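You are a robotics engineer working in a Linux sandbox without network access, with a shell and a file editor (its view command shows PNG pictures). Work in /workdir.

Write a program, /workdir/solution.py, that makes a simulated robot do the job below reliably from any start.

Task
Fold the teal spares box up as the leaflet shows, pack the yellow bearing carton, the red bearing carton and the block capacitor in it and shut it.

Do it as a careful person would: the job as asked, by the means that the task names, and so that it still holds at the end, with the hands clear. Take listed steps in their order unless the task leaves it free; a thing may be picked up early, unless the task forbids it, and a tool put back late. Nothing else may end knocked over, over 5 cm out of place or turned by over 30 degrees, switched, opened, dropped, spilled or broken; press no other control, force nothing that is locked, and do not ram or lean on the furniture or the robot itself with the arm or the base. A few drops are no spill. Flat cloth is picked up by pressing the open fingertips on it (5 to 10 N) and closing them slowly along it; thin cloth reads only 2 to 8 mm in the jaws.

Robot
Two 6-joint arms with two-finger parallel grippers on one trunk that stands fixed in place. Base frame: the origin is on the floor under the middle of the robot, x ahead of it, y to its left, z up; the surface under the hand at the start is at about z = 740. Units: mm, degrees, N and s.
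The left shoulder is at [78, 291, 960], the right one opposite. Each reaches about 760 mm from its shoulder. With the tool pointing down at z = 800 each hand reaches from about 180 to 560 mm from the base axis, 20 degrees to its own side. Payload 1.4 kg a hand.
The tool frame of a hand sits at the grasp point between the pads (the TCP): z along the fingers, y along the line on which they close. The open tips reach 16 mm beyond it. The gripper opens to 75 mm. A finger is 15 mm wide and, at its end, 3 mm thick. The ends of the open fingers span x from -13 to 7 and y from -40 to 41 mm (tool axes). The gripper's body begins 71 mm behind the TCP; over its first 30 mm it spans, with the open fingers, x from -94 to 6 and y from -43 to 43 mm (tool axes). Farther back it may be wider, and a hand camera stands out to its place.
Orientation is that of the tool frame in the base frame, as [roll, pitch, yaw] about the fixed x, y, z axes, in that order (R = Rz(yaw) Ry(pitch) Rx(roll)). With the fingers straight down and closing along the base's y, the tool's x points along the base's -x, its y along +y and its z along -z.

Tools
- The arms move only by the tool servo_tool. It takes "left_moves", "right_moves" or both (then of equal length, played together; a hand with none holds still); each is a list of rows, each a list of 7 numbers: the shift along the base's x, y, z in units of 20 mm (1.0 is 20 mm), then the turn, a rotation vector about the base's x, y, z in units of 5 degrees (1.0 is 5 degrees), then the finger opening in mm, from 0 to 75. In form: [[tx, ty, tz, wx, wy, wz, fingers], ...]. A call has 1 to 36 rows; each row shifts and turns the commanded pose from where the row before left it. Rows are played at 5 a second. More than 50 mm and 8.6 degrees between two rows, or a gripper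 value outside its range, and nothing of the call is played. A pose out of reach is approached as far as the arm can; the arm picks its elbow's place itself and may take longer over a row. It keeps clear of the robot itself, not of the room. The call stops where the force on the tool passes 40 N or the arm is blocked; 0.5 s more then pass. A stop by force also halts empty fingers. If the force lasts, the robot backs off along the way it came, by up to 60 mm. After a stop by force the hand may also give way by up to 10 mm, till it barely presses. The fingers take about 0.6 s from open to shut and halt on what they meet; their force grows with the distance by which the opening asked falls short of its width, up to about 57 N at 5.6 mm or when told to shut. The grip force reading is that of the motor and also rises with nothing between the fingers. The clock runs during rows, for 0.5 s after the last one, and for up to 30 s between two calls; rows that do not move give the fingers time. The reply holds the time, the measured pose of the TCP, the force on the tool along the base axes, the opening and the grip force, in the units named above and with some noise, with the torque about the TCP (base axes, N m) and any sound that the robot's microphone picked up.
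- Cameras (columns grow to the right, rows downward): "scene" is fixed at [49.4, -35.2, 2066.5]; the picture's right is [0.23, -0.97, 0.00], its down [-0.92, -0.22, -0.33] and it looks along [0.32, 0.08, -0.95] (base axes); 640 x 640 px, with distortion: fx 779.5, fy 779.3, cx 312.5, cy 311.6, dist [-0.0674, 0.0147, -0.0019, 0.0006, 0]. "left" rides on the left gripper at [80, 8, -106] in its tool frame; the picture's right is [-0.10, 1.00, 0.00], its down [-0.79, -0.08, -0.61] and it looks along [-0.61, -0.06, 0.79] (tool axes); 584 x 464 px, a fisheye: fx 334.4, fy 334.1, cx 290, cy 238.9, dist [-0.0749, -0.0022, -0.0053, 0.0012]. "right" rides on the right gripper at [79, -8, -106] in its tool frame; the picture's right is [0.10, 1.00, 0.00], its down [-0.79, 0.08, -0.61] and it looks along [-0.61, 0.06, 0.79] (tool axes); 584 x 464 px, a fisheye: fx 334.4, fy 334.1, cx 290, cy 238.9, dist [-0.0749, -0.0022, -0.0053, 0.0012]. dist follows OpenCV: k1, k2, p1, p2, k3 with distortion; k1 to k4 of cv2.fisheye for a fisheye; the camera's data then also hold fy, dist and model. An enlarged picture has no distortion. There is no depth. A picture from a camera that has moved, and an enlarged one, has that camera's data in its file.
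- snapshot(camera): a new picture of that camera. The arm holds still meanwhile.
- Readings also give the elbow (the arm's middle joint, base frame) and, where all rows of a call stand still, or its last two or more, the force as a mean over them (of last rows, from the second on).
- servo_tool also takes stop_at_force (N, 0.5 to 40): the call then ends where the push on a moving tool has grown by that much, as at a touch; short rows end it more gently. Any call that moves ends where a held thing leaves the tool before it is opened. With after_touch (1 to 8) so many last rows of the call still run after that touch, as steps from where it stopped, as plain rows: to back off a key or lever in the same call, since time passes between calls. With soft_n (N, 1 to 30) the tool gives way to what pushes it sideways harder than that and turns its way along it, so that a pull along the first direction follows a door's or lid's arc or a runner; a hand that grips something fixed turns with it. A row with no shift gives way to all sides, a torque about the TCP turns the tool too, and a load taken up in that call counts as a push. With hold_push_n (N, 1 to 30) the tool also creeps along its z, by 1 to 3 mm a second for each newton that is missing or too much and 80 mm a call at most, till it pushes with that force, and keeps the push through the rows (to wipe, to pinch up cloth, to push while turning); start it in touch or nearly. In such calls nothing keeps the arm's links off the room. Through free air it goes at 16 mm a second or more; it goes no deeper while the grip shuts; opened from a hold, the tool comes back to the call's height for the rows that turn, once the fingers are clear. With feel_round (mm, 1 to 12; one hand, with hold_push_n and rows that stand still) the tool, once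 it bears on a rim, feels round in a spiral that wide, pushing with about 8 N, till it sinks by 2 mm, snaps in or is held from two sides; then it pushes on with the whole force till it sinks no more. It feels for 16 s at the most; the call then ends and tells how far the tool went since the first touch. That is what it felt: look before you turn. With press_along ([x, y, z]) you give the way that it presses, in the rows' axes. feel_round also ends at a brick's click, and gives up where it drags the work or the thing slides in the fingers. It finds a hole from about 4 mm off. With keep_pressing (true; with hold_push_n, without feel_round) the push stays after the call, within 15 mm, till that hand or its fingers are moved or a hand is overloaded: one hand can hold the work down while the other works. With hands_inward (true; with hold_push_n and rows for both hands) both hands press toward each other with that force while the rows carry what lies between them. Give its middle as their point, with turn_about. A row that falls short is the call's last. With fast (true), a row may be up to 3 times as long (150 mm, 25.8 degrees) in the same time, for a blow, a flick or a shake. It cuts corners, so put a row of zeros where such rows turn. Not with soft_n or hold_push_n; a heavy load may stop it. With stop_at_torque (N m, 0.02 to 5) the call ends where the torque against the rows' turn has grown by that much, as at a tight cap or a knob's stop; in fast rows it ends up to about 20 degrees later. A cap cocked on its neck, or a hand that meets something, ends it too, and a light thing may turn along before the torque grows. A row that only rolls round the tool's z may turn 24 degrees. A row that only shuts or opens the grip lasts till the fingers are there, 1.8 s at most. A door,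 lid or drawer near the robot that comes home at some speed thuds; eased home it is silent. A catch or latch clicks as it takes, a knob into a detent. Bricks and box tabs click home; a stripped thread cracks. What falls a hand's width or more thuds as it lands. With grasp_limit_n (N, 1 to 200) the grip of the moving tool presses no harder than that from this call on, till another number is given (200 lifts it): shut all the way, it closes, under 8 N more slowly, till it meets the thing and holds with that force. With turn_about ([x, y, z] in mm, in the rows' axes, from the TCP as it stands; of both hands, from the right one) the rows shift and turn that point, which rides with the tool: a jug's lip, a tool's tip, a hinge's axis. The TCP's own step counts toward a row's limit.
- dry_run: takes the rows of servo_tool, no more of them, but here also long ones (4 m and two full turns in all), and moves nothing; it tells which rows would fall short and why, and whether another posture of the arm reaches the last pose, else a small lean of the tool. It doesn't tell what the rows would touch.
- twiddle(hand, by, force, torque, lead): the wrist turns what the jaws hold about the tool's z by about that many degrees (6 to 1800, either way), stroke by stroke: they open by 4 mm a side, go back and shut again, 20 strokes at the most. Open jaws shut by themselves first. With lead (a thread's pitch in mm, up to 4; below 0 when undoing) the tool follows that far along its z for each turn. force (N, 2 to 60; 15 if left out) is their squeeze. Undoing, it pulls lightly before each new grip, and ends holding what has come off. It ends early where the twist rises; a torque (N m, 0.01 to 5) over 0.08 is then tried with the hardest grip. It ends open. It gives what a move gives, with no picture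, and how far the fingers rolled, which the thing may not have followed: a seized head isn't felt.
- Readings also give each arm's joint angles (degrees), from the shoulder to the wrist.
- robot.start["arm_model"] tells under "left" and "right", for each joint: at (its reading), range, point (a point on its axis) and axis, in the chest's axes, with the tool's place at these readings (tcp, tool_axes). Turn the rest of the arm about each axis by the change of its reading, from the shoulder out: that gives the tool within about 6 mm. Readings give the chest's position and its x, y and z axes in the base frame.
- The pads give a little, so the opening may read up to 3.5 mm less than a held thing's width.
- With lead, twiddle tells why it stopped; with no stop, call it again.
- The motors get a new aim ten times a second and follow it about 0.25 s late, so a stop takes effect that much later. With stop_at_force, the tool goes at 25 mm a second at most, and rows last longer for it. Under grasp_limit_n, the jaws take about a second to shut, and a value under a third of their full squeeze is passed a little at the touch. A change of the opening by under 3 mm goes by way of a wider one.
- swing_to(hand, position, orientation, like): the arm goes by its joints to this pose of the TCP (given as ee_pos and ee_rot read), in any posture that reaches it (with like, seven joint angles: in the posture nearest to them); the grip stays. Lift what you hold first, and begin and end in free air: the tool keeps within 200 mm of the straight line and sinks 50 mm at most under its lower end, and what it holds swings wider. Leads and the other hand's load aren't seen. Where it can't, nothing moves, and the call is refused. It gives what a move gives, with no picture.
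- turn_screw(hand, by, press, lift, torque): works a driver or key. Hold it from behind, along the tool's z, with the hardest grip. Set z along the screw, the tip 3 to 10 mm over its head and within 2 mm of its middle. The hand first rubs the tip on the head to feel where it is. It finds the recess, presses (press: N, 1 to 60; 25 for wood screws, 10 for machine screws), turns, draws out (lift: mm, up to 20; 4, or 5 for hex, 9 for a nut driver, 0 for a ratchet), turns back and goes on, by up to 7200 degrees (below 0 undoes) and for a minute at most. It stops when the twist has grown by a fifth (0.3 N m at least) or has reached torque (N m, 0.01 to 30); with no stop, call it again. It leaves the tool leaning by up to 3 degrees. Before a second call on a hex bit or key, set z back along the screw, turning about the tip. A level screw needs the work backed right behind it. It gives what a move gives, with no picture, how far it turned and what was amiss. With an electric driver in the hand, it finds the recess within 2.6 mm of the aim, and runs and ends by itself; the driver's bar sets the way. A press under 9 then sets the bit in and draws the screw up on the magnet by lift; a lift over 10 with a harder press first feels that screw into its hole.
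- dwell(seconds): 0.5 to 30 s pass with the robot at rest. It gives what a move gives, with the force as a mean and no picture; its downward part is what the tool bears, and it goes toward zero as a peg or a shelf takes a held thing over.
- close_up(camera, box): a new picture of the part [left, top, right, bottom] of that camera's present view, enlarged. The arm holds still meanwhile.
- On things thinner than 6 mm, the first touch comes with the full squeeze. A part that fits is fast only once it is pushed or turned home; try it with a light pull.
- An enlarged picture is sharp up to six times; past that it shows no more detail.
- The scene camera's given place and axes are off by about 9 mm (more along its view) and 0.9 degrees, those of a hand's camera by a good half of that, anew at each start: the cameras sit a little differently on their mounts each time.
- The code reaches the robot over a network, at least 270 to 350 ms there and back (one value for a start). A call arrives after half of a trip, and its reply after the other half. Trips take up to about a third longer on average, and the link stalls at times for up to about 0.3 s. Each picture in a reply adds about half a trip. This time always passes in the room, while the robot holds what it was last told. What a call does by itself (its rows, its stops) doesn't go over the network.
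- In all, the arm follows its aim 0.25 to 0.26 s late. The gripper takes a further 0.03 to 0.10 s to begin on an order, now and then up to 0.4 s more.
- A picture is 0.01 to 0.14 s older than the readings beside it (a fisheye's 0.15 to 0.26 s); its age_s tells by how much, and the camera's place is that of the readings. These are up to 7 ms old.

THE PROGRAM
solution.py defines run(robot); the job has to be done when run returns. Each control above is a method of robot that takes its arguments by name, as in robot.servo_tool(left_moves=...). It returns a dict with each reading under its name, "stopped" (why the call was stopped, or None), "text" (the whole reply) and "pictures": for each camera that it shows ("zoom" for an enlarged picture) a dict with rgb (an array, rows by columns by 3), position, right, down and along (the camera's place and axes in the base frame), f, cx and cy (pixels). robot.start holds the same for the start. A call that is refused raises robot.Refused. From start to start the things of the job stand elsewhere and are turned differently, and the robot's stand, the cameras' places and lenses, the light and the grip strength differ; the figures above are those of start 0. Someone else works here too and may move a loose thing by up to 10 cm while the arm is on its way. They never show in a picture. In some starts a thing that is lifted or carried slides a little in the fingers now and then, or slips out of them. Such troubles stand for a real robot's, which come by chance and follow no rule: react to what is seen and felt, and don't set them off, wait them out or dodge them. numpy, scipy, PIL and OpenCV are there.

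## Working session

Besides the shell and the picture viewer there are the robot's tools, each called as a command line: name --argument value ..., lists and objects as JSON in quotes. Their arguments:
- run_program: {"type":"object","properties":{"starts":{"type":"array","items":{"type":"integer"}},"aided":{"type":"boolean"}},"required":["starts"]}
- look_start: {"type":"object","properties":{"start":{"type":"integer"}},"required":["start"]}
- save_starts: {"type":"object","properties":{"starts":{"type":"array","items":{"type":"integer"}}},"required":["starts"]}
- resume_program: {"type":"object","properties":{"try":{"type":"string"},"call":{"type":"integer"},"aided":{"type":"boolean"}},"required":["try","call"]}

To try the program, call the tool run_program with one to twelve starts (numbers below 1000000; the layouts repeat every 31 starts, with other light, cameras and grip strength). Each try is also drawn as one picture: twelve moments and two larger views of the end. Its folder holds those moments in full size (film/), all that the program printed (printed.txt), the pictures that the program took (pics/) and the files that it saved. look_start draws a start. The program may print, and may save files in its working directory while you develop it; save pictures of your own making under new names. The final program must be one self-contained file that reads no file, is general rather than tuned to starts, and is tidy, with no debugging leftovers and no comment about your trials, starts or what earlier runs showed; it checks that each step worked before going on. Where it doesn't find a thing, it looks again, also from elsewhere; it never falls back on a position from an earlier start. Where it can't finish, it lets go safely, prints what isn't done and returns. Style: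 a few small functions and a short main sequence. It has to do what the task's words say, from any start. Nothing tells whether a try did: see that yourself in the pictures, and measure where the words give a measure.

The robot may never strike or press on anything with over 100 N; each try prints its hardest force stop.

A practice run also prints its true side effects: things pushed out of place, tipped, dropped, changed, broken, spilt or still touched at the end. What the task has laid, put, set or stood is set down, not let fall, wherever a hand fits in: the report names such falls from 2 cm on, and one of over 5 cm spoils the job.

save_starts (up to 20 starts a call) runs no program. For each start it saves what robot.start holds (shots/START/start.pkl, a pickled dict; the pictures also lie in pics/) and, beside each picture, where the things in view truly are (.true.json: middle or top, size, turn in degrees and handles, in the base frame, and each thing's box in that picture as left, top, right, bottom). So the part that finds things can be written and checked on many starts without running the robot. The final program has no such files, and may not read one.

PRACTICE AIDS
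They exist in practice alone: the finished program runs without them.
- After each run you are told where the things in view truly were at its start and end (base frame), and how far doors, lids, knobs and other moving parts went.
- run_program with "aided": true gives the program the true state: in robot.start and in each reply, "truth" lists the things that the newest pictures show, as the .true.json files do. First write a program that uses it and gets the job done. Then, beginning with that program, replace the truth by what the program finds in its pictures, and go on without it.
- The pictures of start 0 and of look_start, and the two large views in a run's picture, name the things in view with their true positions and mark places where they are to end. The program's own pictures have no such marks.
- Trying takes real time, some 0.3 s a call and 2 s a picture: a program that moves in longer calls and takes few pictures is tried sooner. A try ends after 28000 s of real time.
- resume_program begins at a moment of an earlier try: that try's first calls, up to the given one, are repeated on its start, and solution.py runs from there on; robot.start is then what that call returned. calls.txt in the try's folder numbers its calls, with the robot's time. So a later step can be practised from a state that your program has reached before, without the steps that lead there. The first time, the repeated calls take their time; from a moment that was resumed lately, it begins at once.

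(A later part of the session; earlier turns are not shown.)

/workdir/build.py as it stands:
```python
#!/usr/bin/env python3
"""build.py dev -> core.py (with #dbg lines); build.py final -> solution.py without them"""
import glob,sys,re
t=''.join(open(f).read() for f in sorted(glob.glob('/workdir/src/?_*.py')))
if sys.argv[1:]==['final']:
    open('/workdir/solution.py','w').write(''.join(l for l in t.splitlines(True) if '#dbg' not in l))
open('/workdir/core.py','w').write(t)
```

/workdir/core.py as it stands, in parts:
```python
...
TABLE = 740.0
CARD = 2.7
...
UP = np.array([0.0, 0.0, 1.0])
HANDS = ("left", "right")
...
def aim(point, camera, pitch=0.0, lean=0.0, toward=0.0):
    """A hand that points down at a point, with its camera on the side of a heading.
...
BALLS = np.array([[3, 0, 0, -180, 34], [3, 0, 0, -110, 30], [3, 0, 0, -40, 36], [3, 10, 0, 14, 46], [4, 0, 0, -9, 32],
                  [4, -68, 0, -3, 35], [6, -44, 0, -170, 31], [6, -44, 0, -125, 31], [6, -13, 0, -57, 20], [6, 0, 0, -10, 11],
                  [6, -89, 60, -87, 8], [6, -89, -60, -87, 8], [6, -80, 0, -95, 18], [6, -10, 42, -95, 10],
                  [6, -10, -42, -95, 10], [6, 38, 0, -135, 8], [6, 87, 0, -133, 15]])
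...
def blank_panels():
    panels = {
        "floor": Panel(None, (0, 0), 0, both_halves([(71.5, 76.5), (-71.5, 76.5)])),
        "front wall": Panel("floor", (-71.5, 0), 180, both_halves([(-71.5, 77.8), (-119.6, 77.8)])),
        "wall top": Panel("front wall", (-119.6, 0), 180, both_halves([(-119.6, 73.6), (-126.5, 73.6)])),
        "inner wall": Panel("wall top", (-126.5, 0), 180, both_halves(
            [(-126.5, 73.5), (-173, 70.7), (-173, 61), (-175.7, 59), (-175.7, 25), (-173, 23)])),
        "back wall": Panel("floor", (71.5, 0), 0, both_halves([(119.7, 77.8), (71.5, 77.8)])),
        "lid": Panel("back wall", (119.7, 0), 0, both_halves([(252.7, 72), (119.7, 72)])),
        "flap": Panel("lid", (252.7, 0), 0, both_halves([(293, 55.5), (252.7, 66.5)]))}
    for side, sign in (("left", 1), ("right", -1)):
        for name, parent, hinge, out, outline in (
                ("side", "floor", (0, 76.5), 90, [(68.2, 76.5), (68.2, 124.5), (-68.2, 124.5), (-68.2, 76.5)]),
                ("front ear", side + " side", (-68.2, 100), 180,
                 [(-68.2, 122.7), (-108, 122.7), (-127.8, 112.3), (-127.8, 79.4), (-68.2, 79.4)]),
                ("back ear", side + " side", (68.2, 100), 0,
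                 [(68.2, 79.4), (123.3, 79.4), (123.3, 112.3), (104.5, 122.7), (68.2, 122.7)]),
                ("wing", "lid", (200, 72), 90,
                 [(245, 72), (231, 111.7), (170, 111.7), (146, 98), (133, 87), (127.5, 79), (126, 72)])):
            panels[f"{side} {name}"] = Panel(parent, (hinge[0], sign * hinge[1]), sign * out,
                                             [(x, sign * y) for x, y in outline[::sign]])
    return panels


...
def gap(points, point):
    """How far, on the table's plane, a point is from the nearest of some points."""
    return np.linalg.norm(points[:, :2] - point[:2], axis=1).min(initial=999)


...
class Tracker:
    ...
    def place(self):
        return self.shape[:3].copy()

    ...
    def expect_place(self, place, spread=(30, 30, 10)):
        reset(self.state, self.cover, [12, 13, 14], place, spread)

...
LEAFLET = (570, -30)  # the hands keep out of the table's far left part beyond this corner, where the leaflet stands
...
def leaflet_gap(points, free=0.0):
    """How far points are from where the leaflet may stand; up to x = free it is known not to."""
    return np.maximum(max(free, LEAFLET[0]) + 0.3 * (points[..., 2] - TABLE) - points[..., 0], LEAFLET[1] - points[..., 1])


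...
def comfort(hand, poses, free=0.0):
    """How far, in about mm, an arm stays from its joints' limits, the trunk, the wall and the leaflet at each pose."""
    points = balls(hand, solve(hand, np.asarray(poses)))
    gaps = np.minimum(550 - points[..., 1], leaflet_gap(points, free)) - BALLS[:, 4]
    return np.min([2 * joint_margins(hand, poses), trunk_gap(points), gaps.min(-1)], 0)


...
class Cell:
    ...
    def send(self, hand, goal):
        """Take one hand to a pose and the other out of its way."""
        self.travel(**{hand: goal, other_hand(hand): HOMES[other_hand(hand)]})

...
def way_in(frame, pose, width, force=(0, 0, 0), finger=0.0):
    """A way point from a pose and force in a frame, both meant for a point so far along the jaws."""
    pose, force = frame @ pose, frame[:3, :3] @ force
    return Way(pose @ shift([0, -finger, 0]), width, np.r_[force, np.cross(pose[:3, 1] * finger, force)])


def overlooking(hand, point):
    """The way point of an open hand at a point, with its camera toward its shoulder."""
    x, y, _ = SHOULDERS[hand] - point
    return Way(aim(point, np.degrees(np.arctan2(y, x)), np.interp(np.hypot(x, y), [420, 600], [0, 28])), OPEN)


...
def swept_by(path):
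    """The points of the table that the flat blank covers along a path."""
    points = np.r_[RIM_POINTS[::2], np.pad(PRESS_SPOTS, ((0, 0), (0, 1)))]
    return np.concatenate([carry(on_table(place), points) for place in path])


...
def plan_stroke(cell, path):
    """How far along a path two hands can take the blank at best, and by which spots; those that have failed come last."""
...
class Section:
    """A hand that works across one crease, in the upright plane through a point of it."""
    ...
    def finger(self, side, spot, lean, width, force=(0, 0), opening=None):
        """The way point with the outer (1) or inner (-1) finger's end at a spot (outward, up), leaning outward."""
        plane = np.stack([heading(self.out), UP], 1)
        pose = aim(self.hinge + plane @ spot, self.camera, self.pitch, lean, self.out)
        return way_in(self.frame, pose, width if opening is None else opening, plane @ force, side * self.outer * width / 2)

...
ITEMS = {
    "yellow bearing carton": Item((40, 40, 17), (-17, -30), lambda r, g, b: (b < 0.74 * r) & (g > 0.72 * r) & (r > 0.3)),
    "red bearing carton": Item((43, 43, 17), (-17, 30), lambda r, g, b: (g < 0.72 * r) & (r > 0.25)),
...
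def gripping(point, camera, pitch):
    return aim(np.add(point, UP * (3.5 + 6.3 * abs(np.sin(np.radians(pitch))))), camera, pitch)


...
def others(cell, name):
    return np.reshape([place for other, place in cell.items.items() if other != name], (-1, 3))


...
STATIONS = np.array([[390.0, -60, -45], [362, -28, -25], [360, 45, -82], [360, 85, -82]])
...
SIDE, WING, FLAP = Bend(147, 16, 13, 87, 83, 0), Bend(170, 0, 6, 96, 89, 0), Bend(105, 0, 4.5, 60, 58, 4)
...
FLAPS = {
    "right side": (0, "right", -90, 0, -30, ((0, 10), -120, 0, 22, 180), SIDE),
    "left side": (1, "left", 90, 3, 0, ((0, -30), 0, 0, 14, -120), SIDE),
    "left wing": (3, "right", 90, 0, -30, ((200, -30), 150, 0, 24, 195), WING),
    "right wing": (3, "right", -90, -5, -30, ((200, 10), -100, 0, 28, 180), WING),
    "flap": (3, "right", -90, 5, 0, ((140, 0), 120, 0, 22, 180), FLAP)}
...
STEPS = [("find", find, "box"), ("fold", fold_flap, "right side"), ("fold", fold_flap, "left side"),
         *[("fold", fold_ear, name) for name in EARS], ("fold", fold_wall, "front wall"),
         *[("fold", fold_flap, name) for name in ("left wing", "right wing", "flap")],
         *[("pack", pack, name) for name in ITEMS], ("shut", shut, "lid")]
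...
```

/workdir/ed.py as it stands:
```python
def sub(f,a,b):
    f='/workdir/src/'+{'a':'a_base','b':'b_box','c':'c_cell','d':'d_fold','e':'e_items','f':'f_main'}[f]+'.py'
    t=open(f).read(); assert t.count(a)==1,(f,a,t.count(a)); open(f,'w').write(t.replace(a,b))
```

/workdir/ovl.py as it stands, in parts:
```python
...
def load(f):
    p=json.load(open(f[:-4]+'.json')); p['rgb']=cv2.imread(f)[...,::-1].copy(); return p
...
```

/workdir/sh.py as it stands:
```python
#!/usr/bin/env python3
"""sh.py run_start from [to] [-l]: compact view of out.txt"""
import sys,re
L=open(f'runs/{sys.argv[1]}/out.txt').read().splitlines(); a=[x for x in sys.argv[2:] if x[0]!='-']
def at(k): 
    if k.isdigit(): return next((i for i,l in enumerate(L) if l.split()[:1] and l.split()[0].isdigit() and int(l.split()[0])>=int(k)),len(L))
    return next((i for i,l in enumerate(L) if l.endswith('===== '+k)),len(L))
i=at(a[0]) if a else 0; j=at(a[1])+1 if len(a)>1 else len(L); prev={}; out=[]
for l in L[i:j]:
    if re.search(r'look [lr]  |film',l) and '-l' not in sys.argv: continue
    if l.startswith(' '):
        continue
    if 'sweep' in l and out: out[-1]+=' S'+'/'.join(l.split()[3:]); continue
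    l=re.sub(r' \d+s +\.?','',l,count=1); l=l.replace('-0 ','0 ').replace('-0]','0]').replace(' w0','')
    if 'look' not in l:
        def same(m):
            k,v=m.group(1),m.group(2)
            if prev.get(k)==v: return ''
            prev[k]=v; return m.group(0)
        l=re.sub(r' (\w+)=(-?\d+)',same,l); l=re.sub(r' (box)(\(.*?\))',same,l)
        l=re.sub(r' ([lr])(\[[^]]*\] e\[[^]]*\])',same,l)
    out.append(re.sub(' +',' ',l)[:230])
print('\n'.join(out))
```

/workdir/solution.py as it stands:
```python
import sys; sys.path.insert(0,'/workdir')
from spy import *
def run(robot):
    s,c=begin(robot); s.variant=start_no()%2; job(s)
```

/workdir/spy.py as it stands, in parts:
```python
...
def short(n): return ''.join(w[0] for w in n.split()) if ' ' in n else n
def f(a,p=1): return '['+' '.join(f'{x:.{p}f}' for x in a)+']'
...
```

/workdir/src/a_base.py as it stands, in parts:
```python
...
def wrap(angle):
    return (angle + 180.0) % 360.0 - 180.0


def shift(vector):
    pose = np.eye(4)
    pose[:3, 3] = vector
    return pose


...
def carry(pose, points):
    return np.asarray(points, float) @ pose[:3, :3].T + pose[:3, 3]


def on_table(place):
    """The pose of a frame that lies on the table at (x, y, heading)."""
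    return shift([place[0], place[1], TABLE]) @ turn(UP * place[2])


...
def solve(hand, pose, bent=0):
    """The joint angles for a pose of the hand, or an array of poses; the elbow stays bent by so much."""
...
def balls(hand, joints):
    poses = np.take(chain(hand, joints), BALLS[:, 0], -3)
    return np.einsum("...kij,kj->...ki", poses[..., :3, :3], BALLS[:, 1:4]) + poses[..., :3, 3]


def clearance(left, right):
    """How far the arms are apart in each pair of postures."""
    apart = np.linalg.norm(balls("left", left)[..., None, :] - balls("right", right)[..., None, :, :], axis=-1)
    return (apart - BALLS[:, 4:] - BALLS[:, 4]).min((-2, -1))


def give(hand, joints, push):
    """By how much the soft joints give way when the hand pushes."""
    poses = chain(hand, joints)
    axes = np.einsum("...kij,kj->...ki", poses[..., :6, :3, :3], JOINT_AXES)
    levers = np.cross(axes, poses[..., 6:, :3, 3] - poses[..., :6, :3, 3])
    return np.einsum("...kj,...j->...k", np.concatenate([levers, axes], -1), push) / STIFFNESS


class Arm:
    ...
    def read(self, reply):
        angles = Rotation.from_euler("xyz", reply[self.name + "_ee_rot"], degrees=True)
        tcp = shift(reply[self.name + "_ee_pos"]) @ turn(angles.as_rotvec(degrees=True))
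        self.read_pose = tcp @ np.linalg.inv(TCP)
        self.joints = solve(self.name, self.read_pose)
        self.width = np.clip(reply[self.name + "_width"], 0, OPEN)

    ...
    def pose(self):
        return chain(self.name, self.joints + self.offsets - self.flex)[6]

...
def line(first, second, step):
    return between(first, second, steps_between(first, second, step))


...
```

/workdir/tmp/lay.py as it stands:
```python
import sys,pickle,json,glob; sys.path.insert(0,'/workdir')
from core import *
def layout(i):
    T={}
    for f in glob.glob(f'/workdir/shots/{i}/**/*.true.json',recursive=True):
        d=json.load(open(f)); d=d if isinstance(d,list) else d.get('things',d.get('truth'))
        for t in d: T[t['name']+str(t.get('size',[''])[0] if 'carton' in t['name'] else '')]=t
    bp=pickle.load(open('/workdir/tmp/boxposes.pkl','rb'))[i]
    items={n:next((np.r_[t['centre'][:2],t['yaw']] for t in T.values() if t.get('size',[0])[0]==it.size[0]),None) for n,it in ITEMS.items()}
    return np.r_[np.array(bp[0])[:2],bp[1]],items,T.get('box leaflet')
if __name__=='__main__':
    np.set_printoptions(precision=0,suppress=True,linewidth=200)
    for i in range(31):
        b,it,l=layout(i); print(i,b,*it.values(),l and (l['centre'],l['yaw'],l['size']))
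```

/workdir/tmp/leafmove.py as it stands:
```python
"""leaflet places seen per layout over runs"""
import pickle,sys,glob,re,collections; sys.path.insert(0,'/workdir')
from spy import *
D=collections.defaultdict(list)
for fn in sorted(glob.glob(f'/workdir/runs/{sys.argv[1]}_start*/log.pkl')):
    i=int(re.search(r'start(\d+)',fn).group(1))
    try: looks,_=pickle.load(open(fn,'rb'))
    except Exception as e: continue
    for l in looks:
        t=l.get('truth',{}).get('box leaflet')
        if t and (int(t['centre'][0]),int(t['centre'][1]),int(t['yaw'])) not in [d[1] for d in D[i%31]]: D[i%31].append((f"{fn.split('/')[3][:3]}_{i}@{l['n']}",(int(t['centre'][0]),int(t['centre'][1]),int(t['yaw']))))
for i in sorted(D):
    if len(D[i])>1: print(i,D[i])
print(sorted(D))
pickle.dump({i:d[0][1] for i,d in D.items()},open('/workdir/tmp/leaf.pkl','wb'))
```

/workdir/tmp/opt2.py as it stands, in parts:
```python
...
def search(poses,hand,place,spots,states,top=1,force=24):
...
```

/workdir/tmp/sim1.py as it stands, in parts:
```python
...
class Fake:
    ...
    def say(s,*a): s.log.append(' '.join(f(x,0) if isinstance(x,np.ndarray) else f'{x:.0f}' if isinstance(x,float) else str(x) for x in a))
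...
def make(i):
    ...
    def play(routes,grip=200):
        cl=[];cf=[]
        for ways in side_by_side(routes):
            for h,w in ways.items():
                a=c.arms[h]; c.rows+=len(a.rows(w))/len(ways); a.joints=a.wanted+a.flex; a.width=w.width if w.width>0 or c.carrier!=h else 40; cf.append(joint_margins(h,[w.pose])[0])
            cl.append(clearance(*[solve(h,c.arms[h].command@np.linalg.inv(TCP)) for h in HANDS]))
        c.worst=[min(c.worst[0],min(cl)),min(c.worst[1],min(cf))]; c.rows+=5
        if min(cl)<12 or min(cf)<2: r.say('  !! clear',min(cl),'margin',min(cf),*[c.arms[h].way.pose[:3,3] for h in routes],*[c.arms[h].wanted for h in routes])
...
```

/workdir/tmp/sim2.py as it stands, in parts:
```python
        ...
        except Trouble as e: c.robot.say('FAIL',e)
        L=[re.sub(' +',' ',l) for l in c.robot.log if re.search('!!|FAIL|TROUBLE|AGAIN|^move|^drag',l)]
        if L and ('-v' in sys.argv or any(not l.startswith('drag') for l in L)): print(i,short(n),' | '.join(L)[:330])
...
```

```bash
cd /workdir; cat > tmp/sim6.py <<'EOF'
"""offline: whole job against the true leaflet"""
from sim1 import *
LF=pickle.load(open('/workdir/tmp/leaf.pkl','rb')); LF[1]=(751,179,-91); LF[18]=(800,200,-90); LF[2]=(672,197,-94)
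def wedge(i,off,P):
    x,y,a=LF[i]; q=carry(np.linalg.inv(on_table((x+off[0],y+off[1],a+90))),P)
    n=np.array([-265,193])/np.hypot(265,193); face=(q[:,0]+96.5)*n[0]+q[:,2]*n[1]
    d=np.stack([np.maximum(face,-96.5-q[:,0]),np.abs(q[:,1])-210],1)
    return np.linalg.norm(np.maximum(d,0),axis=1)+np.minimum(d.max(1),0)
seed=int(sys.argv[2]); 
for i in eval(sys.argv[1]):
    rng=np.random.default_rng(seed*100+i); c=make(i); t=time.time(); off=np.r_[rng.uniform(-10,22),rng.uniform(-15,15),0]*(seed>0)
    c.box.expect_place(c.box.place+off); c.items={k:v+off for k,v in c.items.items()}
    worst=[999,'']; blank=[999]; play=c.play; step=['']
    def play2(routes,grip=200):
        for h,ways in routes.items():
            prev=c.arms[h].way
            for w in ways:
                for u in line(prev,w,15):
                    j=solve(h,u.pose,17); g=wedge(i,off,balls(h,j))-BALLS[:,4]
                    half=u.width/2 if c.carrier!=h else 24
                    g2=wedge(i,off,carry(u.pose,[(0,half,0),(0,-half,0),(-15,half+8,-60),(-15,-half-8,-60),(0,0,0)]))-[5,5,18,18,30*(c.carrier==h)]
                    m=min(g.min(),g2.min())
                    if m<worst[0]: worst[:]=m,f"{step[0]} {h} {f(u.pose[:3,3],0)} {np.r_[g,g2].argmin()}"
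                prev=w
        play(routes,grip)
    c.play=play2; sp=core.slide_path
    def sl(cell,goal,real=slide):
        p=sp(cell.box.place,goal+[0,0,np.clip(0.2*wrap(goal[2]-cell.box.place[2]),-8,8)]); n,_=plan_stroke(cell,p); blank[0]=min(blank[0],wedge(i,off,swept_by(p[:n])).min()); real(cell,goal)
    core.slide=sl
    for h in HANDS: c.send(h,overlooking(h,carry(c.box.frame,(0,0,55))))
    c.robot.log=[]
    for _,fn,n in STEPS[1:]:
        step[0]=short(n)
        if n=='front wall': c.clicks=2
        if n=='flap': core.FLAPS['flap']=(*FLAPS['flap'][:-1],FLAP._replace(rest=61))
        try: fn(c,n)
        except (Trouble,Stuck) as e: c.robot.say('FAIL',n,e); break
    L=[re.sub(' +',' ',l).replace(' bearing carton','') for l in c.robot.log if re.search('!!|FAIL|TROUBLE|AGAIN|^move',l)]
    L=[l for l in L if not l.startswith('move') or float(l.split('[')[0].split()[-1])<20 or '-v' in sys.argv]
    print(i,f(off[:2],0),f'arm {worst[0]:.0f} {worst[1]} blank {blank[0]:.0f}',' | '.join(L)[:260],flush=True)
EOF
cd tmp; (timeout 560 python3 sim6.py "range(0,31,2)" 0 > o1.txt 2>&1 &  timeout 560 python3 sim6.py "range(1,31,2)" 0 > o2.txt 2>&1; wait); sort -n o1.txt o2.txt
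```

```text
0 [0 -0] arm 102 rs left [488 198 745] 11 blank 7 
1 [0 0] arm 127 rbc left [480 270 745] 19 blank 70 
2 [-0 -0] arm 7 rs left [595 -90 748] 19 blank 27 
3 [-0 -0] arm 80 rs left [588 133 748] 21 blank 110  !! clear 72 margin 0 [310 -114 783] [516 -250 783] [-54 52 58 61 1 -54] [6 53 55 66 -0 6]
4 [0 0] arm 41 rbc left [545 183 746] 21 blank 74 move red left 22 -10 [387 106 749]
5 [0 0] arm 43 rs left [510 153 746] 21 blank 15 
6 [0 -0] arm 81 rs left [486 194 745] 21 blank 98 
7 [0 0] arm 148 rbc left [508 351 746] 10 blank 21 
8 [0 0] arm 22 rs left [604 102 748] 21 blank 71  !! clear 23 margin 0 [330 290 885] [-2 12 96 72 -0 -2]
9 [0 -0] arm 32 rbc left [538 162 746] 21 blank 74 
10 [0 -0] arm 53 rs left [610 295 748] 21 blank 34 
11 [-0 -0] arm 41 rbc left [518 201 746] 21 blank 91 move red left 22 -30 [387 106 749]
12 [-0 0] arm 116 ybc left [507 311 746] 21 blank 28 
13 [0 0] arm 23 rs left [650 260 748] 21 blank 72 
14 [0 -0] arm 93 ybc left [540 210 772] 21 blank 134 
15 [0 0] arm 63 rs left [450 300 744] 10 blank 55 
16 [0 -0] arm 95 rs left [450 300 744] 10 blank 92 
17 [0 -0] arm 42 rbc left [559 155 746] 21 blank 115 
18 [0 0] arm 78 rs left [595 101 746] 21 blank 117 
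19 [0 0] arm 71 rs left [607 349 748] 21 blank 70 
20 [-0 -0] arm 80 rbc left [552 269 764] 17 blank 150 
21 [0 0] arm 79 rs left [450 300 744] 10 blank 9 
22 [0 -0] arm 55 rbc left [542 443 759] 18 blank 37 
23 [0 0] arm 71 rs left [450 300 744] 10 blank 45 
24 [0 -0] arm 95 ls left [419 95 740] 10 blank 6 
25 [-0 -0] arm 116 rs left [606 188 748] 21 blank 93 
26 [0 -0] arm 84 rs left [450 300 744] 10 blank 36 
27 [0 -0] arm 53 rs left [510 240 764] 21 blank 68 
28 [0 0] arm 99 ybc left [466 344 745] 19 blank 104 
29 [-0 0] arm 124 rs left [483 138 745] 11 blank 47 
30 [-0 -0] arm 80 rbc left [548 320 746] 21 blank 106 move red left 22 14 [387 106 749]
```

```bash
cd /workdir; python3 - <<'EOF'
from ed import sub
sub('e',"[grip, shift(UP * 80) @ grip], x + 45)","[grip, shift(UP * 80) @ grip], (x + 45) * (y > LEAFLET[1]))")
EOF
./build.py; cd tmp; (timeout 560 python3 sim6.py "[2,25,18,3]" 0 -v > o3.txt 2>&1; timeout 450 python3 sim6.py "range(0,31,2)" 1 > o1.txt 2>&1 &  timeout 450 python3 sim6.py "range(1,31,2)" 1 > o2.txt 2>&1; wait); cat o3.txt; sort -n o1.txt o2.txt | awk '$5<35 || /!!|FAIL|TROU|move/'
```

```text
2 [-0 -0] arm 40 rs left [503 168 746] 21 blank 27 move yellow left 0 103 [360 330 744] | move red left 28 92 [510 270 746] | move block capacitor right 40 55 [540 -390 748] | move yellow left 10 53 [328 98 747] | move red left 22 47 [387 106 749] | move block capacitor right 10 81 [365 48 747]
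25 [-0 -0] arm 116 rs left [606 188 748] 21 blank 93 move yellow left 40 82 [540 330 748] | move block capacitor right 52 71 [540 -390 748] | move yellow left 22 33 [328 98 749] | move red left 10 44 [387 106 747] | move block capacitor right 10 81 [365 48 747]
18 [0 0] arm 78 rs left [595 101 746] 21 blank 117 move yellow left 15 97 [480 270 745] | move red left 28 78 [510 360 746] | move block capacitor right 52 70 [540 -390 748] | move yellow left 10 53 [328 98 747] | move red left 22 47 [387 106 749] | move block capacitor right 10 81 [365 48 747]
3 [-0 -0] arm 80 rs left [588 133 748] 21 blank 110 move yellow left 40 85 [540 210 748] | move red left 0 98 [300 330 744] | move block capacitor right 48 52 [570 -390 748] |  !! clear 72 margin 0 [310 -114 783] [516 -250 783] [-54 52 58 61 1 -54] [6 53 55 66 -0 6] | move yellow left 22 27 [328 98 749] | move 
3 [0 -8] arm 80 rs left [588 125 748] 21 blank 109  !! clear 67 margin 1 [305 -120 783] [515 -248 783] [-55 52 58 60 1 -55] [6 53 55 66 -0 6]
4 [17 6] arm 41 rbc left [562 189 746] 21 blank 74 move red left 22 -10 [387 106 749]
7 [11 -1] arm 148 rbc left [519 350 746] 10 blank 21  !! clear 74 margin 1 [353 198 783] [491 26 783] [-17 30 97 53 -0 -17] [34 66 30 70 -1 34] | move red left 22 -3 [387 106 749]
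8 [17 4] arm 22 rs left [621 106 748] 21 blank 71 
9 [7 10] arm 32 rbc left [545 172 746] 21 blank 86 
10 [20 0] arm 53 rs left [630 295 748] 21 blank 34  !! clear 124 margin -2 [454 219 783] [522 -21 783] [-11 47 67 66 0 -11] [29 67 28 71 -1 29]
11 [-5 -10] arm 15 rs left [540 210 751] 21 blank 91 
13 [-8 -10] arm 23 rs left [642 250 748] 21 blank 72 
15 [12 3] arm 27 rs left [540 210 758] 21 blank 55 move block capacitor right 10 -15 [365 48 747]
18 [20 13] arm 78 rs left [615 114 748] 21 blank 139 move block capacitor right 52 -163 [540 -390 748] |  !! clear 377 margin -8 [743 -242 810] [330 290 885] [-0 76 17 39 -25 -21] [-2 12 96 72 -0 -2] |  !! clear 492 margin -3 [743 -242 774] [-0 80 18 35 -25 -21] |  !! clear 491 margin -2 [743 -242 748] [-0 83 18
22 [16 -10] arm 55 rbc left [558 433 759] 18 blank 37  !! clear 142 margin -2 [482 33 783] [588 -215 783] [-30 57 48 64 1 -30] [8 67 28 71 -0 8]
25 [17 -0] arm 116 rs left [623 188 748] 21 blank 93 move block capacitor right 52 -0 [540 -390 748]
27 [-8 -9] arm 14 rs left [540 210 751] 21 blank 56 
30 [5 -13] arm 80 rbc left [553 307 746] 21 blank 106 move red left 22 14 [387 106 749]
```

```bash
cd /workdir; python3 - <<'EOF'
from ed import sub
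sub('e','''    """The merit and the pose of the best grip on a thing, for a hand at a pitch."""''','''    """The merit and the pose of the best grip on a thing, for a hand at a pitch; at full stretch it may be askew."""''')
sub('e','''    for quarter in range(4):
        grip = gripping((x, y, TABLE), angle + 90 * quarter, pitch)''','''    for quarter, skew in product(range(4), (0, -18, 18) if pitch > 50 else (0,)):
        grip = gripping((x, y, TABLE), angle + 90 * quarter + skew, pitch)''')
sub('e',"grip)) / 15\n        options","grip)) / 15 + abs(skew)\n        options")
sub('e','''    """How free a point is of the blank's way and of the other things, and how well a hand reaches it."""
    room = min(gap(swept, point), gap(others(cell, name), point) - 25)''','''    """How free a point is of the blank's way, the leaflet and the other things, and how well a hand reaches it."""
    room = min(gap(swept, point), leaflet_gap(np.r_[point, TABLE]), gap(others(cell, name), point) - 25)''')
EOF
./build.py; for n in 150 152 153 156; do echo -n "$n: "; grep -E "=====|wt=" runs/051_start$n/out.txt | grep -v look | sed -E 's/^([0-9]+) .*===== (.*)/|\2/; s/^([0-9]+) .* wt=(-?[0-9]+).*/\1:\2/' | awk -F: '/\|/{printf "%s ",$0;next} $2!=p{printf "%s ",$0; p=$2}' | sed 's/.*right_front_ear//'; echo; done; cd tmp; (timeout 400 python3 sim6.py "[18,11,27,15]" 1 -v > o1.txt 2>&1 &  timeout 400 python3 sim6.py "[25,3,2,10]" 1 -v > o2.txt 2>&1; wait); cat o1.txt o2.txt
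```

```text
150:  201:12 211:5 212:9 213:10 214:12 216:11 217:7 218:15 219:39 220:63 221:83 222:97 223:98 224:84 225:68 226:78 227:80 232:83 |front_wall |left_wing |right_wing |flap |yellow |red |block_capacitor |lid 
152:  242:11 243:2 252:7 253:10 254:11 255:12 256:11 257:8 258:14 259:37 260:60 261:85 262:98 265:97 266:69 267:80 |front_wall |left_wing 331:81 |right_wing |flap |yellow |red |block_capacitor |lid 
153:  195:13 205:6 206:10 207:12 209:10 210:7 211:11 212:36 213:65 214:89 215:97 216:98 217:97 218:70 219:78 220:80 225:88 |front_wall |left_wing |right_wing |flap |yellow |red |block_capacitor 388:87 |lid 
156:  210:13 220:8 221:12 223:13 224:14 225:11 226:9 227:20 228:44 229:71 230:95 231:97 232:76 233:69 234:75 235:79 237:78 239:81 240:84 |front_wall |left_wing |right_wing |flap |yellow |red |block_capacitor 380:85 397:84 |lid 
18 [20 13] arm 78 rs left [615 114 748] 21 blank 139 move yellow left 0 94 [450 300 744] | move red left 40 73 [480 390 748] | move block capacitor right 52 49 [540 -390 748] | move yellow left 10 53 [328 98 747] | move red left 10 56 [387 106 747] | move block capacitor right 10 81 [365 48 747]
11 [-5 -10] arm 41 rs left [513 191 748] 21 blank 91 move red left 40 87 [480 270 748] | move block capacitor right 0 125 [510 -390 744] | move yellow left -24 77 [300 330 746] | move yellow left 10 50 [328 98 747] | move red left 10 56 [387 106 747] | move block capacitor right 10 81 [365 48 747]
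27 [-8 -9] arm 63 rs left [490 156 745] 21 blank 56 move red left 15 86 [360 330 745] | move yellow left 22 46 [328 98 749] | move red left 10 56 [387 106 747] | move block capacitor right 22 61 [365 48 749]
15 [12 3] arm 73 rs left [450 300 744] 10 blank 55 move yellow left 0 98 [450 300 744] | move red left 28 78 [360 330 746] | move yellow left 10 53 [328 98 747] | move red left 10 57 [387 106 747] | move block capacitor right 10 -15 [365 48 747]
25 [17 -0] arm 116 rs left [623 188 748] 21 blank 93 move yellow left 40 79 [480 300 748] | move block capacitor right 52 -0 [540 -390 748] | move yellow left 10 53 [328 98 747] | move red left 22 29 [387 106 749] | move block capacitor right 10 81 [365 48 747]
3 [0 -8] arm 80 rs left [588 125 748] 21 blank 109 move yellow left 40 79 [480 270 748] | move red left 0 97 [300 330 744] | move block capacitor right 48 52 [570 -390 748] |  !! clear 67 margin 1 [305 -120 783] [515 -248 783] [-55 52 58 60 1 -55] [6 53 55 66 -0 6] | move yellow left 10 53 [328 98 747] | move 
2 [-5 3] arm 40 rs left [498 171 745] 21 blank 26 move yellow left 0 103 [360 330 744] | move red left 15 93 [480 270 745] | move block capacitor right 40 64 [540 -390 748] | move yellow left 10 53 [328 98 747] | move red left 10 56 [387 106 747] | move block capacitor right 10 81 [365 48 747]
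10 [20 0] arm 53 rs left [630 295 748] 21 blank 34 move yellow left 40 82 [480 390 748] | move red left 28 91 [390 330 746] |  !! clear 124 margin -2 [454 219 783] [522 -21 783] [-11 47 67 66 0 -11] [29 67 28 71 -1 29] | move yellow left 10 52 [328 98 747] | move red left 10 56 [387 106 747] | move block capac
```

```bash
cd /workdir; ./sh.py 051_start152 265 277 | sed -E 's/ r\[[^]]*\]( e\[[^]]*\])?//' | cut -c1-170; echo; ./sh.py 051_start153 217 228 | sed -E 's/ r\[[^]]*\]( e\[[^]]*\])?//' | cut -c1-170; echo; ./sh.py 051_start150 225 235 | sed -E 's/ r\[[^]]*\]( e\[[^]]*\])?//' | cut -c1-170
```

```text
265 l[-62 -1 24] e[5 -1 -1] w30 F[-3 0 -5] F[2 0 -22] box(344,40,0,-79,t0) iw=62 wt=97 fw=89 lfe=90 rbe=88 rfe=90 lbe=88 rs=90 ls=90 
266 l[-66 -2 26] e[4 -2 3] w13 F[0 0 -4] F[0 0 -22] box(345,40,0,-79,t0) iw=111 wt=69 fw=90 
267 l[-68 -1 27] e[5 -1 3] w17 F[0 0 -9] F[0 0 -22] box(345,41,0,-79,t0) iw=101 wt=80 heard: click, click
268 l[-67 0 22] e[3 0 -2] w14 F[0 0 -6] F[0 0 -22] box(346,41,0,-79,t0) iw=100 
269 l[-67 0 22] e[4 0 -2] w14 F[0 0 -22] 
270 l[-69 0 65] e[0 0 0] w36 F[0 0 -22] iw=99 
271 l[-67 1 61] e[0 1 0] F[0 0 -22] 
272 l[-67 2 55] e[0 2 3] F[0 0 -5] F[0 0 -22] iw=98 
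273 l[-66 1 56] e[1 1 4] F[0 0 -15] F[0 0 -22] 
274 l[-67 0 84] e[0 0 1] F[0 0 -22] 
275 box(346,42,0,-79,t0) 
276look l 138 0.8 [14] [362.9 37.3 -80.6] off [-0.6 0.6 -2.0 -3.3 -0.3 2.1] fw=89 wt=85 iw=94 ls=90 lfe=90 lbe=89 rs=91 rfe=90 rbe=87
276===== front_wall
276drag left side left 90 0 55.5
277 l[0 76 73] e[0 0 -2] w50 w75 

217 l[-63 1 23] e[4 1 -2] w30 F[-3 0 -5] F[2 0 -22] box(353,44,0,-81,t0) iw=62 fw=89 wt=97 lfe=90 rbe=88 rfe=90 lbe=88 rs=90 ls=90 
218 l[-67 -1 25] e[3 -1 1] w14 F[0 0 -4] F[0 0 -22] iw=110 fw=90 wt=70 
219 l[-69 3 28] e[4 3 4] w17 F[0 0 -9] F[0 0 -22] box(356,45,2,-82,t1) iw=102 wt=78 
220 l[-67 4 23] e[3 4 -1] w14 F[0 0 -6] F[0 0 -22] box(356,45,0,-83,t0) iw=101 wt=80 heard: click, click
221 w14 F[0 0 -22] 
222 l[-68 0 65] e[1 0 -1] w36 F[0 0 -22] iw=99 
223 l[-65 -1 61] e[2 -1 0] F[0 0 -22] 
224 l[-65 1 56] e[2 1 4] F[0 0 -5] F[0 0 -22] box(356,46,0,-83,t0) 
225 l[-64 1 56] e[3 1 3] F[0 0 -15] F[0 0 -22] wt=88 iw=91 fw=89 
226 l[-64 -1 82] e[3 -1 0] F[0 0 -22] 
227 box(356,47,0,-83,t0) 
228look l 124 0.2 [15] [364.3 44.0 -82.7] off [0.3 1.0 -2.3 -0.2 0.4 -0.1] fw=88 wt=85 iw=94 ls=88 lfe=90 lbe=89 rs=92 rfe=90 rbe=87

225 l[-70 -1 23] e[0 -1 -1] w14 F[0 0 -4] F[0 0 -22] box(362,31,0,-82,t0) iw=111 fw=90 wt=68 lfe=90 rfe=90 rbe=89 lbe=88 rs=89 ls=89 
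226 l[-71 0 25] e[2 0 1] w17 F[0 0 -9] F[0 0 -22] box(363,32,2,-83,t1) iw=102 wt=78 
227 l[-70 2 20] e[0 2 -3] w14 F[0 0 -6] F[0 0 -22] box(364,32,0,-84,t0) iw=101 wt=80 heard: click, click
228 l[-71 2 20] e[0 2 -2] w14 F[0 0 -22] 
229 l[-70 -2 63] e[-2 -2 -3] w36 F[0 0 -22] iw=100 
230 l[-69 -2 59] e[-2 -2 -3] F[0 0 -22] 
231 l[-68 -1 54] e[-1 -1 2] F[0 0 -5] F[0 0 -22] 
232 l[-67 -1 54] e[0 -1 1] F[0 0 -15] F[0 0 -22] wt=83 iw=96 
233 l[-67 -2 82] e[0 -2 -1] F[0 0 -22] box(364,33,0,-84,t0) fw=89 
234 box(364,35,1,-84,t0) 
235look l 121 0.8 [18] [362.3 44.3 -81.8] off [1.5 1.0 -1.3 2.8 -1.9 0.8] fw=88 wt=85 iw=94 ls=88 lfe=90 lbe=89 rs=90 rfe=90 rbe=88
```

```bash
cd /workdir/tmp; cat > tp.py <<'EOF'
from sim1 import *
O=np.load('/workdir/tmp/offs.npy'); rng=np.random.default_rng(1)
c=make(0)
for cam,pitch in ((90,-15),(90,0),(45,0),(135,0),(0,0),(180,0),(150,0)):
    R=[]
    for k in range(30):
        c.box.expect_place(STATIONS[2]+rng.uniform(-1,1,3)*[14,14,5]); o=O[k%len(O)]
        w=Section(c,'front wall','left',cam,pitch).finger(0,(-6,51),0,0,(0,-18)); h=way_in(c.box.frame,aim((40,0,CARD),-120,0,22,-60),0,(0,0,-22))
        jl,jr=solve('left',w.pose),solve('right',h.pose)
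        R.append((min(clearance(jl,jr),clearance(jl-o[:6]+give('left',jl,w.push),jr-o[6:]+give('right',jr,h.push)),clearance(jl-o[:6],jr-o[6:]+give('right',jr,h.push))),comfort('left',[w.pose])[0]))
    print(cam,pitch,np.min(R,0),jl)
EOF
python3 tp.py
```

```text
90 -15 [52.2 42.3] [-26.3  45.3  72.   75.4   8.  -31.5]
90 0 [41.4 70.5] [-27.1  33.1  88.9  58.   -0.  -32.9]
45 0 [-8.9 75.5] [-31.7  37.1  82.   60.8  -0.    6.9]
135 0 [49.3 60. ] [-25.5  30.6  93.1  56.3  -0.  -73.9]
0 0 [-23.4  80.4] [-35.8  33.8  87.7  58.5  -0.   49. ]
180 0 [  0.2 -27.9] [ -28.8   25.1  101.8   53.1   -0.  -130. ]
150 0 [34.9 33.2] [-26.4  24.3 103.   52.6  -0.  -97.7]
```

```bash
cd /workdir; python3 - <<'EOF'
from ed import sub
sub('d',"    top = work.finger(0, (-4.5, 51), 0, 0, (0, -5))","    top = Section(work.cell, work.name, work.hand, 135).finger(0, (-6, 51), 0, 0, (0, -6))")
EOF
cat build.py; ./build.py; ./build.py final; wc solution.py; python3 -m pyflakes solution.py 2>&1 | head; grep -n -i -E "dbg|say\(|truth|open\(|pickle|\.last|\.best\b|run0|trial|start [0-9]" solution.py; awk 'length>130' solution.py | wc -l; awk 'length>120' solution.py | wc -l; python3 - <<'EOF'
import ast,re
s=open('/workdir/solution.py').read(); t=ast.parse(s)
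names=[n.name for n in ast.walk(t) if isinstance(n,(ast.FunctionDef,ast.ClassDef))]+[x.id for n in t.body if isinstance(n,ast.Assign) for tg in n.targets for x in ast.walk(tg) if isinstance(x,ast.Name)]
print('unused',[n for n in set(names) if len(re.findall(r'\b'+n+r'\b',s))<2])
print(sorted([(n.end_lineno-n.lineno+1,n.name) for n in ast.walk(t) if isinstance(n,ast.FunctionDef)])[-8:])
EOF
```

```text
#!/usr/bin/env python3
"""build.py dev -> core.py (with #dbg lines); build.py final -> solution.py without them"""
import glob,sys,re
t=''.join(open(f).read() for f in sorted(glob.glob('/workdir/src/?_*.py')))
if sys.argv[1:]==['final']:
    open('/workdir/solution.py','w').write(''.join(l for l in t.splitlines(True) if '#dbg' not in l))
open('/workdir/core.py','w').write(t)
 1826 11334 89176 solution.py
python3.13: No module named pyflakes
160:    """One soft arm: what it reads, what it was told and how both differ from the truth."""
7
46
unused ['run']
[(22, 'blank_panels'), (22, 'push_over'), (22, 'shut'), (23, 'play'), (24, 'find_finger_end'), (26, 'turn_ear'), (35, 'lower_lid'), (36, 'fit')]
```

run_program --starts '[160,161,162,163,164,165,166,168,170,173,180,188]'

```text
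start 160: the program ran to its end; ended at 966 s after 441 calls; force stops 1, the hardest at 40 N; side effects: none; picture: runs/052_start160/film.png
truly, at the start (base frame, mm): teal spares box middle [311.0, 77.0, 741.0], turned -117.0 degrees; bearing carton middle [379.0, 251.0, 748.0], turned 69.0 degrees; teal spares box inside top [312.0, 76.0, 743.0], turned -117.0 degrees; bearing carton middle [510.0, 153.0, 748.0], turned -88.0 degrees; block capacitor middle [515.0, -318.0, 750.0], turned -54.0 degrees; teal spares box left side middle [357.0, 166.0, 741.0], turned to -0.0 degrees (shut 90.0, open 0.0); teal spares box left back ear middle [441.0, 123.0, 741.0], turned to 0.0 degrees (shut 90.0, open 0.0); teal spares box left front ear middle [270.0, 210.0, 741.0], turned to -0.0 degrees (shut 90.0, open 0.0); teal spares box right back ear middle [350.0, -56.0, 741.0], turned to 0.0 degrees (shut 90.0, open 0.0); teal spares box back wall middle [396.0, 33.0, 741.0], turned to -0.0 degrees (shut 90.0, open 0.0); teal spares box front wall middle [226.0, 120.0, 741.0], turned to -0.0 degrees (shut 90.0, open 0.0); teal spares box right side middle [265.0, -13.0, 741.0], turned to -0.0 degrees (shut 90.0, open 0.0); teal spares box wall top middle [201.0, 133.0, 741.0], turned to -0.0 degrees (shut 90.0, open 0.0); teal spares box right lid wing middle [438.0, -90.0, 741.0], turned to 0.0 degrees (shut 90.0, open 0.0); teal spares box inner wall middle [177.0, 145.0, 741.0], turned to 0.0 degrees (shut 90.0, open 0.0); teal spares box left lid wing middle [520.0, 71.0, 741.0], turned to 0.0 degrees (shut 90.0, open 0.0)
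truly, at the end (base frame, mm): teal spares box middle [360.0, 85.0, 741.0], turned -174.0 degrees; bearing carton middle [324.0, 100.0, 751.0], turned 95.0 degrees; teal spares box inside top [360.0, 84.0, 743.0], turned -174.0 degrees; bearing carton middle [384.0, 108.0, 751.0], turned -83.0 degrees; teal spares box wall top middle [352.0, 154.0, 790.0], turned to 90.4 degrees (shut 90.0, open 0.0); teal spares box front wall middle [352.0, 157.0, 766.0], turned to 89.4 degrees (shut 90.0, open 0.0); teal spares box inner wall middle [353.0, 150.0, 766.0], turned to 88.8 degrees (shut 90.0, open 0.0); teal spares box left front ear middle [400.0, 158.0, 766.0], turned to 89.6 degrees (shut 90.0, open 0.0); teal spares box lid middle [360.0, 78.0, 787.0], turned to 94.2 degrees (shut 90.0, open 0.0); teal spares box right side middle [283.0, 78.0, 766.0], turned to 89.5 degrees (shut 90.0, open 0.0); teal spares box right lid wing middle [289.0, 73.0, 769.0], turned to 91.5 degrees (shut 90.0, open 0.0); teal spares box left side middle [436.0, 93.0, 766.0], turned to 89.5 degrees (shut 90.0, open 0.0); teal spares box left lid wing middle [431.0, 88.0, 769.0], turned to 92.2 degrees (shut 90.0, open 0.0); teal spares box right back ear middle [317.0, 12.0, 766.0], turned to 89.4 degrees (shut 90.0, open 0.0); teal spares box back wall middle [367.0, 13.0, 766.0], turned to 87.5 degrees (shut 90.0, open 0.0); teal spares box left back ear middle [416.0, 22.0, 766.0], turned to 89.4 degrees (shut 90.0, open 0.0)
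truly, parts that move: teal spares box left side turns from 90 (shut) to 0 (open) degrees: -0 at the start, -0 to 145.1 on the way, 89.5 at the end; teal spares box left back ear turns from 90 (shut) to 0 (open) degrees: 0 at the start, -25 to 155.6 on the way, 89.4 at the end; teal spares box left front ear turns from 90 (shut) to 0 (open) degrees: -0 at the start, -25 to 155 on the way, 89.6 at the end; teal spares box right back ear turns from 90 (shut) to 0 (open) degrees: 0 at the start, -16.5 to 155.6 on the way, 89.4 at the end; teal spares box back wall turns from 90 (shut) to 0 (open) degrees: -0 at the start, -1.6 to 90.5 on the way, 87.5 at the end; teal spares box front wall turns from 90 (shut) to 0 (open) degrees: -0 at the start, -2.7 to 90.7 on the way, 89.4 at the end; teal spares box right side turns from 90 (shut) to 0 (open) degrees: -0 at the start, -0 to 142.8 on the way, 89.5 at the end; teal spares box wall top turns from 90 (shut) to 0 (open) degrees: -0 at the start, -0.3 to 97.4 on the way, 90.4 at the end

start 161: the program ran to its end; ended at 1005 s after 460 calls; force stops 1, the hardest at 40 N; side effects: none; picture: runs/052_start161/film.png
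truly, at the start (base frame, mm): teal spares box middle [363.0, -48.0, 741.0], turned -108.0 degrees; bearing carton middle [486.0, 194.0, 748.0], turned -75.0 degrees; teal spares box inside top [364.0, -49.0, 743.0], turned -108.0 degrees; bearing carton middle [450.0, 261.0, 748.0], turned -13.0 degrees; block capacitor middle [470.0, -304.0, 750.0], turned 48.0 degrees; teal spares box right side middle [331.0, -144.0, 741.0], turned to -0.0 degrees (shut 90.0, open 0.0); teal spares box right front ear middle [238.0, -113.0, 741.0], turned to -0.0 degrees (shut 90.0, open 0.0); teal spares box right back ear middle [421.0, -173.0, 741.0], turned to 0.0 degrees (shut 90.0, open 0.0); teal spares box front wall middle [272.0, -18.0, 741.0], turned to -0.0 degrees (shut 90.0, open 0.0); teal spares box wall top middle [246.0, -9.0, 741.0], turned to -0.0 degrees (shut 90.0, open 0.0); teal spares box back wall middle [454.0, -78.0, 741.0], turned to -0.0 degrees (shut 90.0, open 0.0); teal spares box inner wall middle [220.0, -1.0, 741.0], turned to 0.0 degrees (shut 90.0, open 0.0); teal spares box left side middle [394.0, 48.0, 741.0], turned to -0.0 degrees (shut 90.0, open 0.0); teal spares box right lid wing middle [514.0, -193.0, 741.0], turned to 0.0 degrees (shut 90.0, open 0.0); teal spares box left front ear middle [302.0, 78.0, 741.0], turned to -0.0 degrees (shut 90.0, open 0.0); teal spares box lid middle [539.0, -107.0, 741.0], turned to 0.0 degrees (shut 90.0, open 0.0)
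truly, at the end (base frame, mm): teal spares box middle [366.0, 95.0, 741.0], turned -173.0 degrees; bearing carton middle [333.0, 109.0, 751.0], turned 8.0 degrees; teal spares box inside top [366.0, 93.0, 743.0], turned -173.0 degrees; bearing carton middle [391.0, 118.0, 751.0], turned 98.0 degrees; teal spares box wall top middle [357.0, 163.0, 790.0], turned to 88.8 degrees (shut 90.0, open 0.0); teal spares box front wall middle [357.0, 166.0, 766.0], turned to 89.4 degrees (shut 90.0, open 0.0); teal spares box inner wall middle [357.0, 159.0, 766.0], turned to 90.4 degrees (shut 90.0, open 0.0); teal spares box lid flap middle [358.0, 154.0, 767.0], turned to 85.8 degrees (shut 90.0, open 0.0); teal spares box left front ear middle [404.0, 168.0, 766.0], turned to 89.6 degrees (shut 90.0, open 0.0); teal spares box lid middle [367.0, 88.0, 788.0], turned to 93.9 degrees (shut 90.0, open 0.0); teal spares box right lid wing middle [296.0, 81.0, 770.0], turned to 92.6 degrees (shut 90.0, open 0.0); teal spares box right side middle [290.0, 85.0, 766.0], turned to 89.5 degrees (shut 90.0, open 0.0); teal spares box left lid wing middle [437.0, 99.0, 770.0], turned to 93.0 degrees (shut 90.0, open 0.0); teal spares box left side middle [442.0, 104.0, 766.0], turned to 89.5 degrees (shut 90.0, open 0.0); teal spares box right back ear middle [325.0, 20.0, 766.0], turned to 89.4 degrees (shut 90.0, open 0.0); teal spares box back wall middle [375.0, 22.0, 766.0], turned to 87.5 degrees (shut 90.0, open 0.0)
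truly, parts that move: teal spares box right side turns from 90 (shut) to 0 (open) degrees: -0 at the start, -0 to 142.1 on the way, 89.5 at the end; teal spares box right front ear turns from 90 (shut) to 0 (open) degrees: -0 at the start, -16.8 to 155.1 on the way, 89.6 at the end; teal spares box right back ear turns from 90 (shut) to 0 (open) degrees: 0 at the start, -16.7 to 155.6 on the way, 89.4 at the end; teal spares box front wall turns from 90 (shut) to 0 (open) degrees: -0 at the start, -1.9 to 90.7 on the way, 89.4 at the end; teal spares box wall top turns from 90 (shut) to 0 (open) degrees: -0 at the start, -0.3 to 97.6 on the way, 88.8 at the end; teal spares box back wall turns from 90 (shut) to 0 (open) degrees: -0 at the start, -3 to 90.5 on the way, 87.5 at the end; teal spares box inner wall turns from 90 (shut) to 0 (open) degrees: 0 at the start, 0 to 111.3 on the way, 90.4 at the end; teal spares box left side turns from 90 (shut) to 0 (open) degrees: -0 at the start, -0 to 145.9 on the way, 89.5 at the end

start 162: the program ran to its end; ended at 973 s after 420 calls; force stops 0; side effects: none; picture: runs/052_start162/film.png
truly, at the start (base frame, mm): teal spares box middle [367.0, 101.0, 741.0], turned -76.0 degrees; bearing carton middle [366.0, 276.0, 748.0], turned 158.0 degrees; teal spares box inside top [368.0, 101.0, 743.0], turned -76.0 degrees; bearing carton middle [508.0, 351.0, 748.0], turned 60.0 degrees; block capacitor middle [449.0, -144.0, 750.0], turned 140.0 degrees; teal spares box right front ear middle [296.0, -20.0, 741.0], turned to -0.0 degrees (shut 90.0, open 0.0); teal spares box wall top middle [247.0, 72.0, 741.0], turned to -0.0 degrees (shut 90.0, open 0.0); teal spares box inner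 wall middle [221.0, 65.0, 741.0], turned to -0.0 degrees (shut 90.0, open 0.0); teal spares box front wall middle [274.0, 78.0, 741.0], turned to -0.0 degrees (shut 90.0, open 0.0); teal spares box right side middle [391.0, 3.0, 741.0], turned to -0.0 degrees (shut 90.0, open 0.0); teal spares box left side middle [343.0, 199.0, 741.0], turned to -0.0 degrees (shut 90.0, open 0.0); teal spares box left front ear middle [248.0, 175.0, 741.0], turned to -0.0 degrees (shut 90.0, open 0.0); teal spares box right back ear middle [483.0, 26.0, 741.0], turned to 0.0 degrees (shut 90.0, open 0.0); teal spares box left back ear middle [435.0, 221.0, 741.0], turned to 0.0 degrees (shut 90.0, open 0.0); teal spares box back wall middle [460.0, 124.0, 741.0], turned to -0.0 degrees (shut 90.0, open 0.0); teal spares box left lid wing middle [529.0, 234.0, 741.0], turned to 0.0 degrees (shut 90.0, open 0.0)
truly, at the end (base frame, mm): teal spares box middle [347.0, 102.0, 741.0], turned -174.0 degrees; bearing carton middle [316.0, 109.0, 751.0], turned -176.0 degrees; teal spares box inside top [347.0, 100.0, 743.0], turned -174.0 degrees; bearing carton middle [374.0, 116.0, 751.0], turned 3.0 degrees; teal spares box wall top middle [341.0, 170.0, 790.0], turned to 88.6 degrees (shut 90.0, open 0.0); teal spares box front wall middle [340.0, 173.0, 766.0], turned to 89.4 degrees (shut 90.0, open 0.0); teal spares box inner wall middle [341.0, 166.0, 766.0], turned to 90.6 degrees (shut 90.0, open 0.0); teal spares box lid flap middle [341.0, 161.0, 767.0], turned to 85.8 degrees (shut 90.0, open 0.0); teal spares box lid middle [348.0, 95.0, 788.0], turned to 93.9 degrees (shut 90.0, open 0.0); teal spares box right lid wing middle [277.0, 90.0, 770.0], turned to 94.1 degrees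 (shut 90.0, open 0.0); teal spares box right side middle [271.0, 94.0, 766.0], turned to 89.4 degrees (shut 90.0, open 0.0); teal spares box left lid wing middle [417.0, 104.0, 770.0], turned to 96.0 degrees (shut 90.0, open 0.0); teal spares box left side middle [424.0, 109.0, 766.0], turned to 89.4 degrees (shut 90.0, open 0.0); teal spares box right back ear middle [304.0, 29.0, 766.0], turned to 89.4 degrees (shut 90.0, open 0.0); teal spares box back wall middle [354.0, 29.0, 766.0], turned to 87.5 degrees (shut 90.0, open 0.0); teal spares box left back ear middle [403.0, 38.0, 766.0], turned to 89.4 degrees (shut 90.0, open 0.0)
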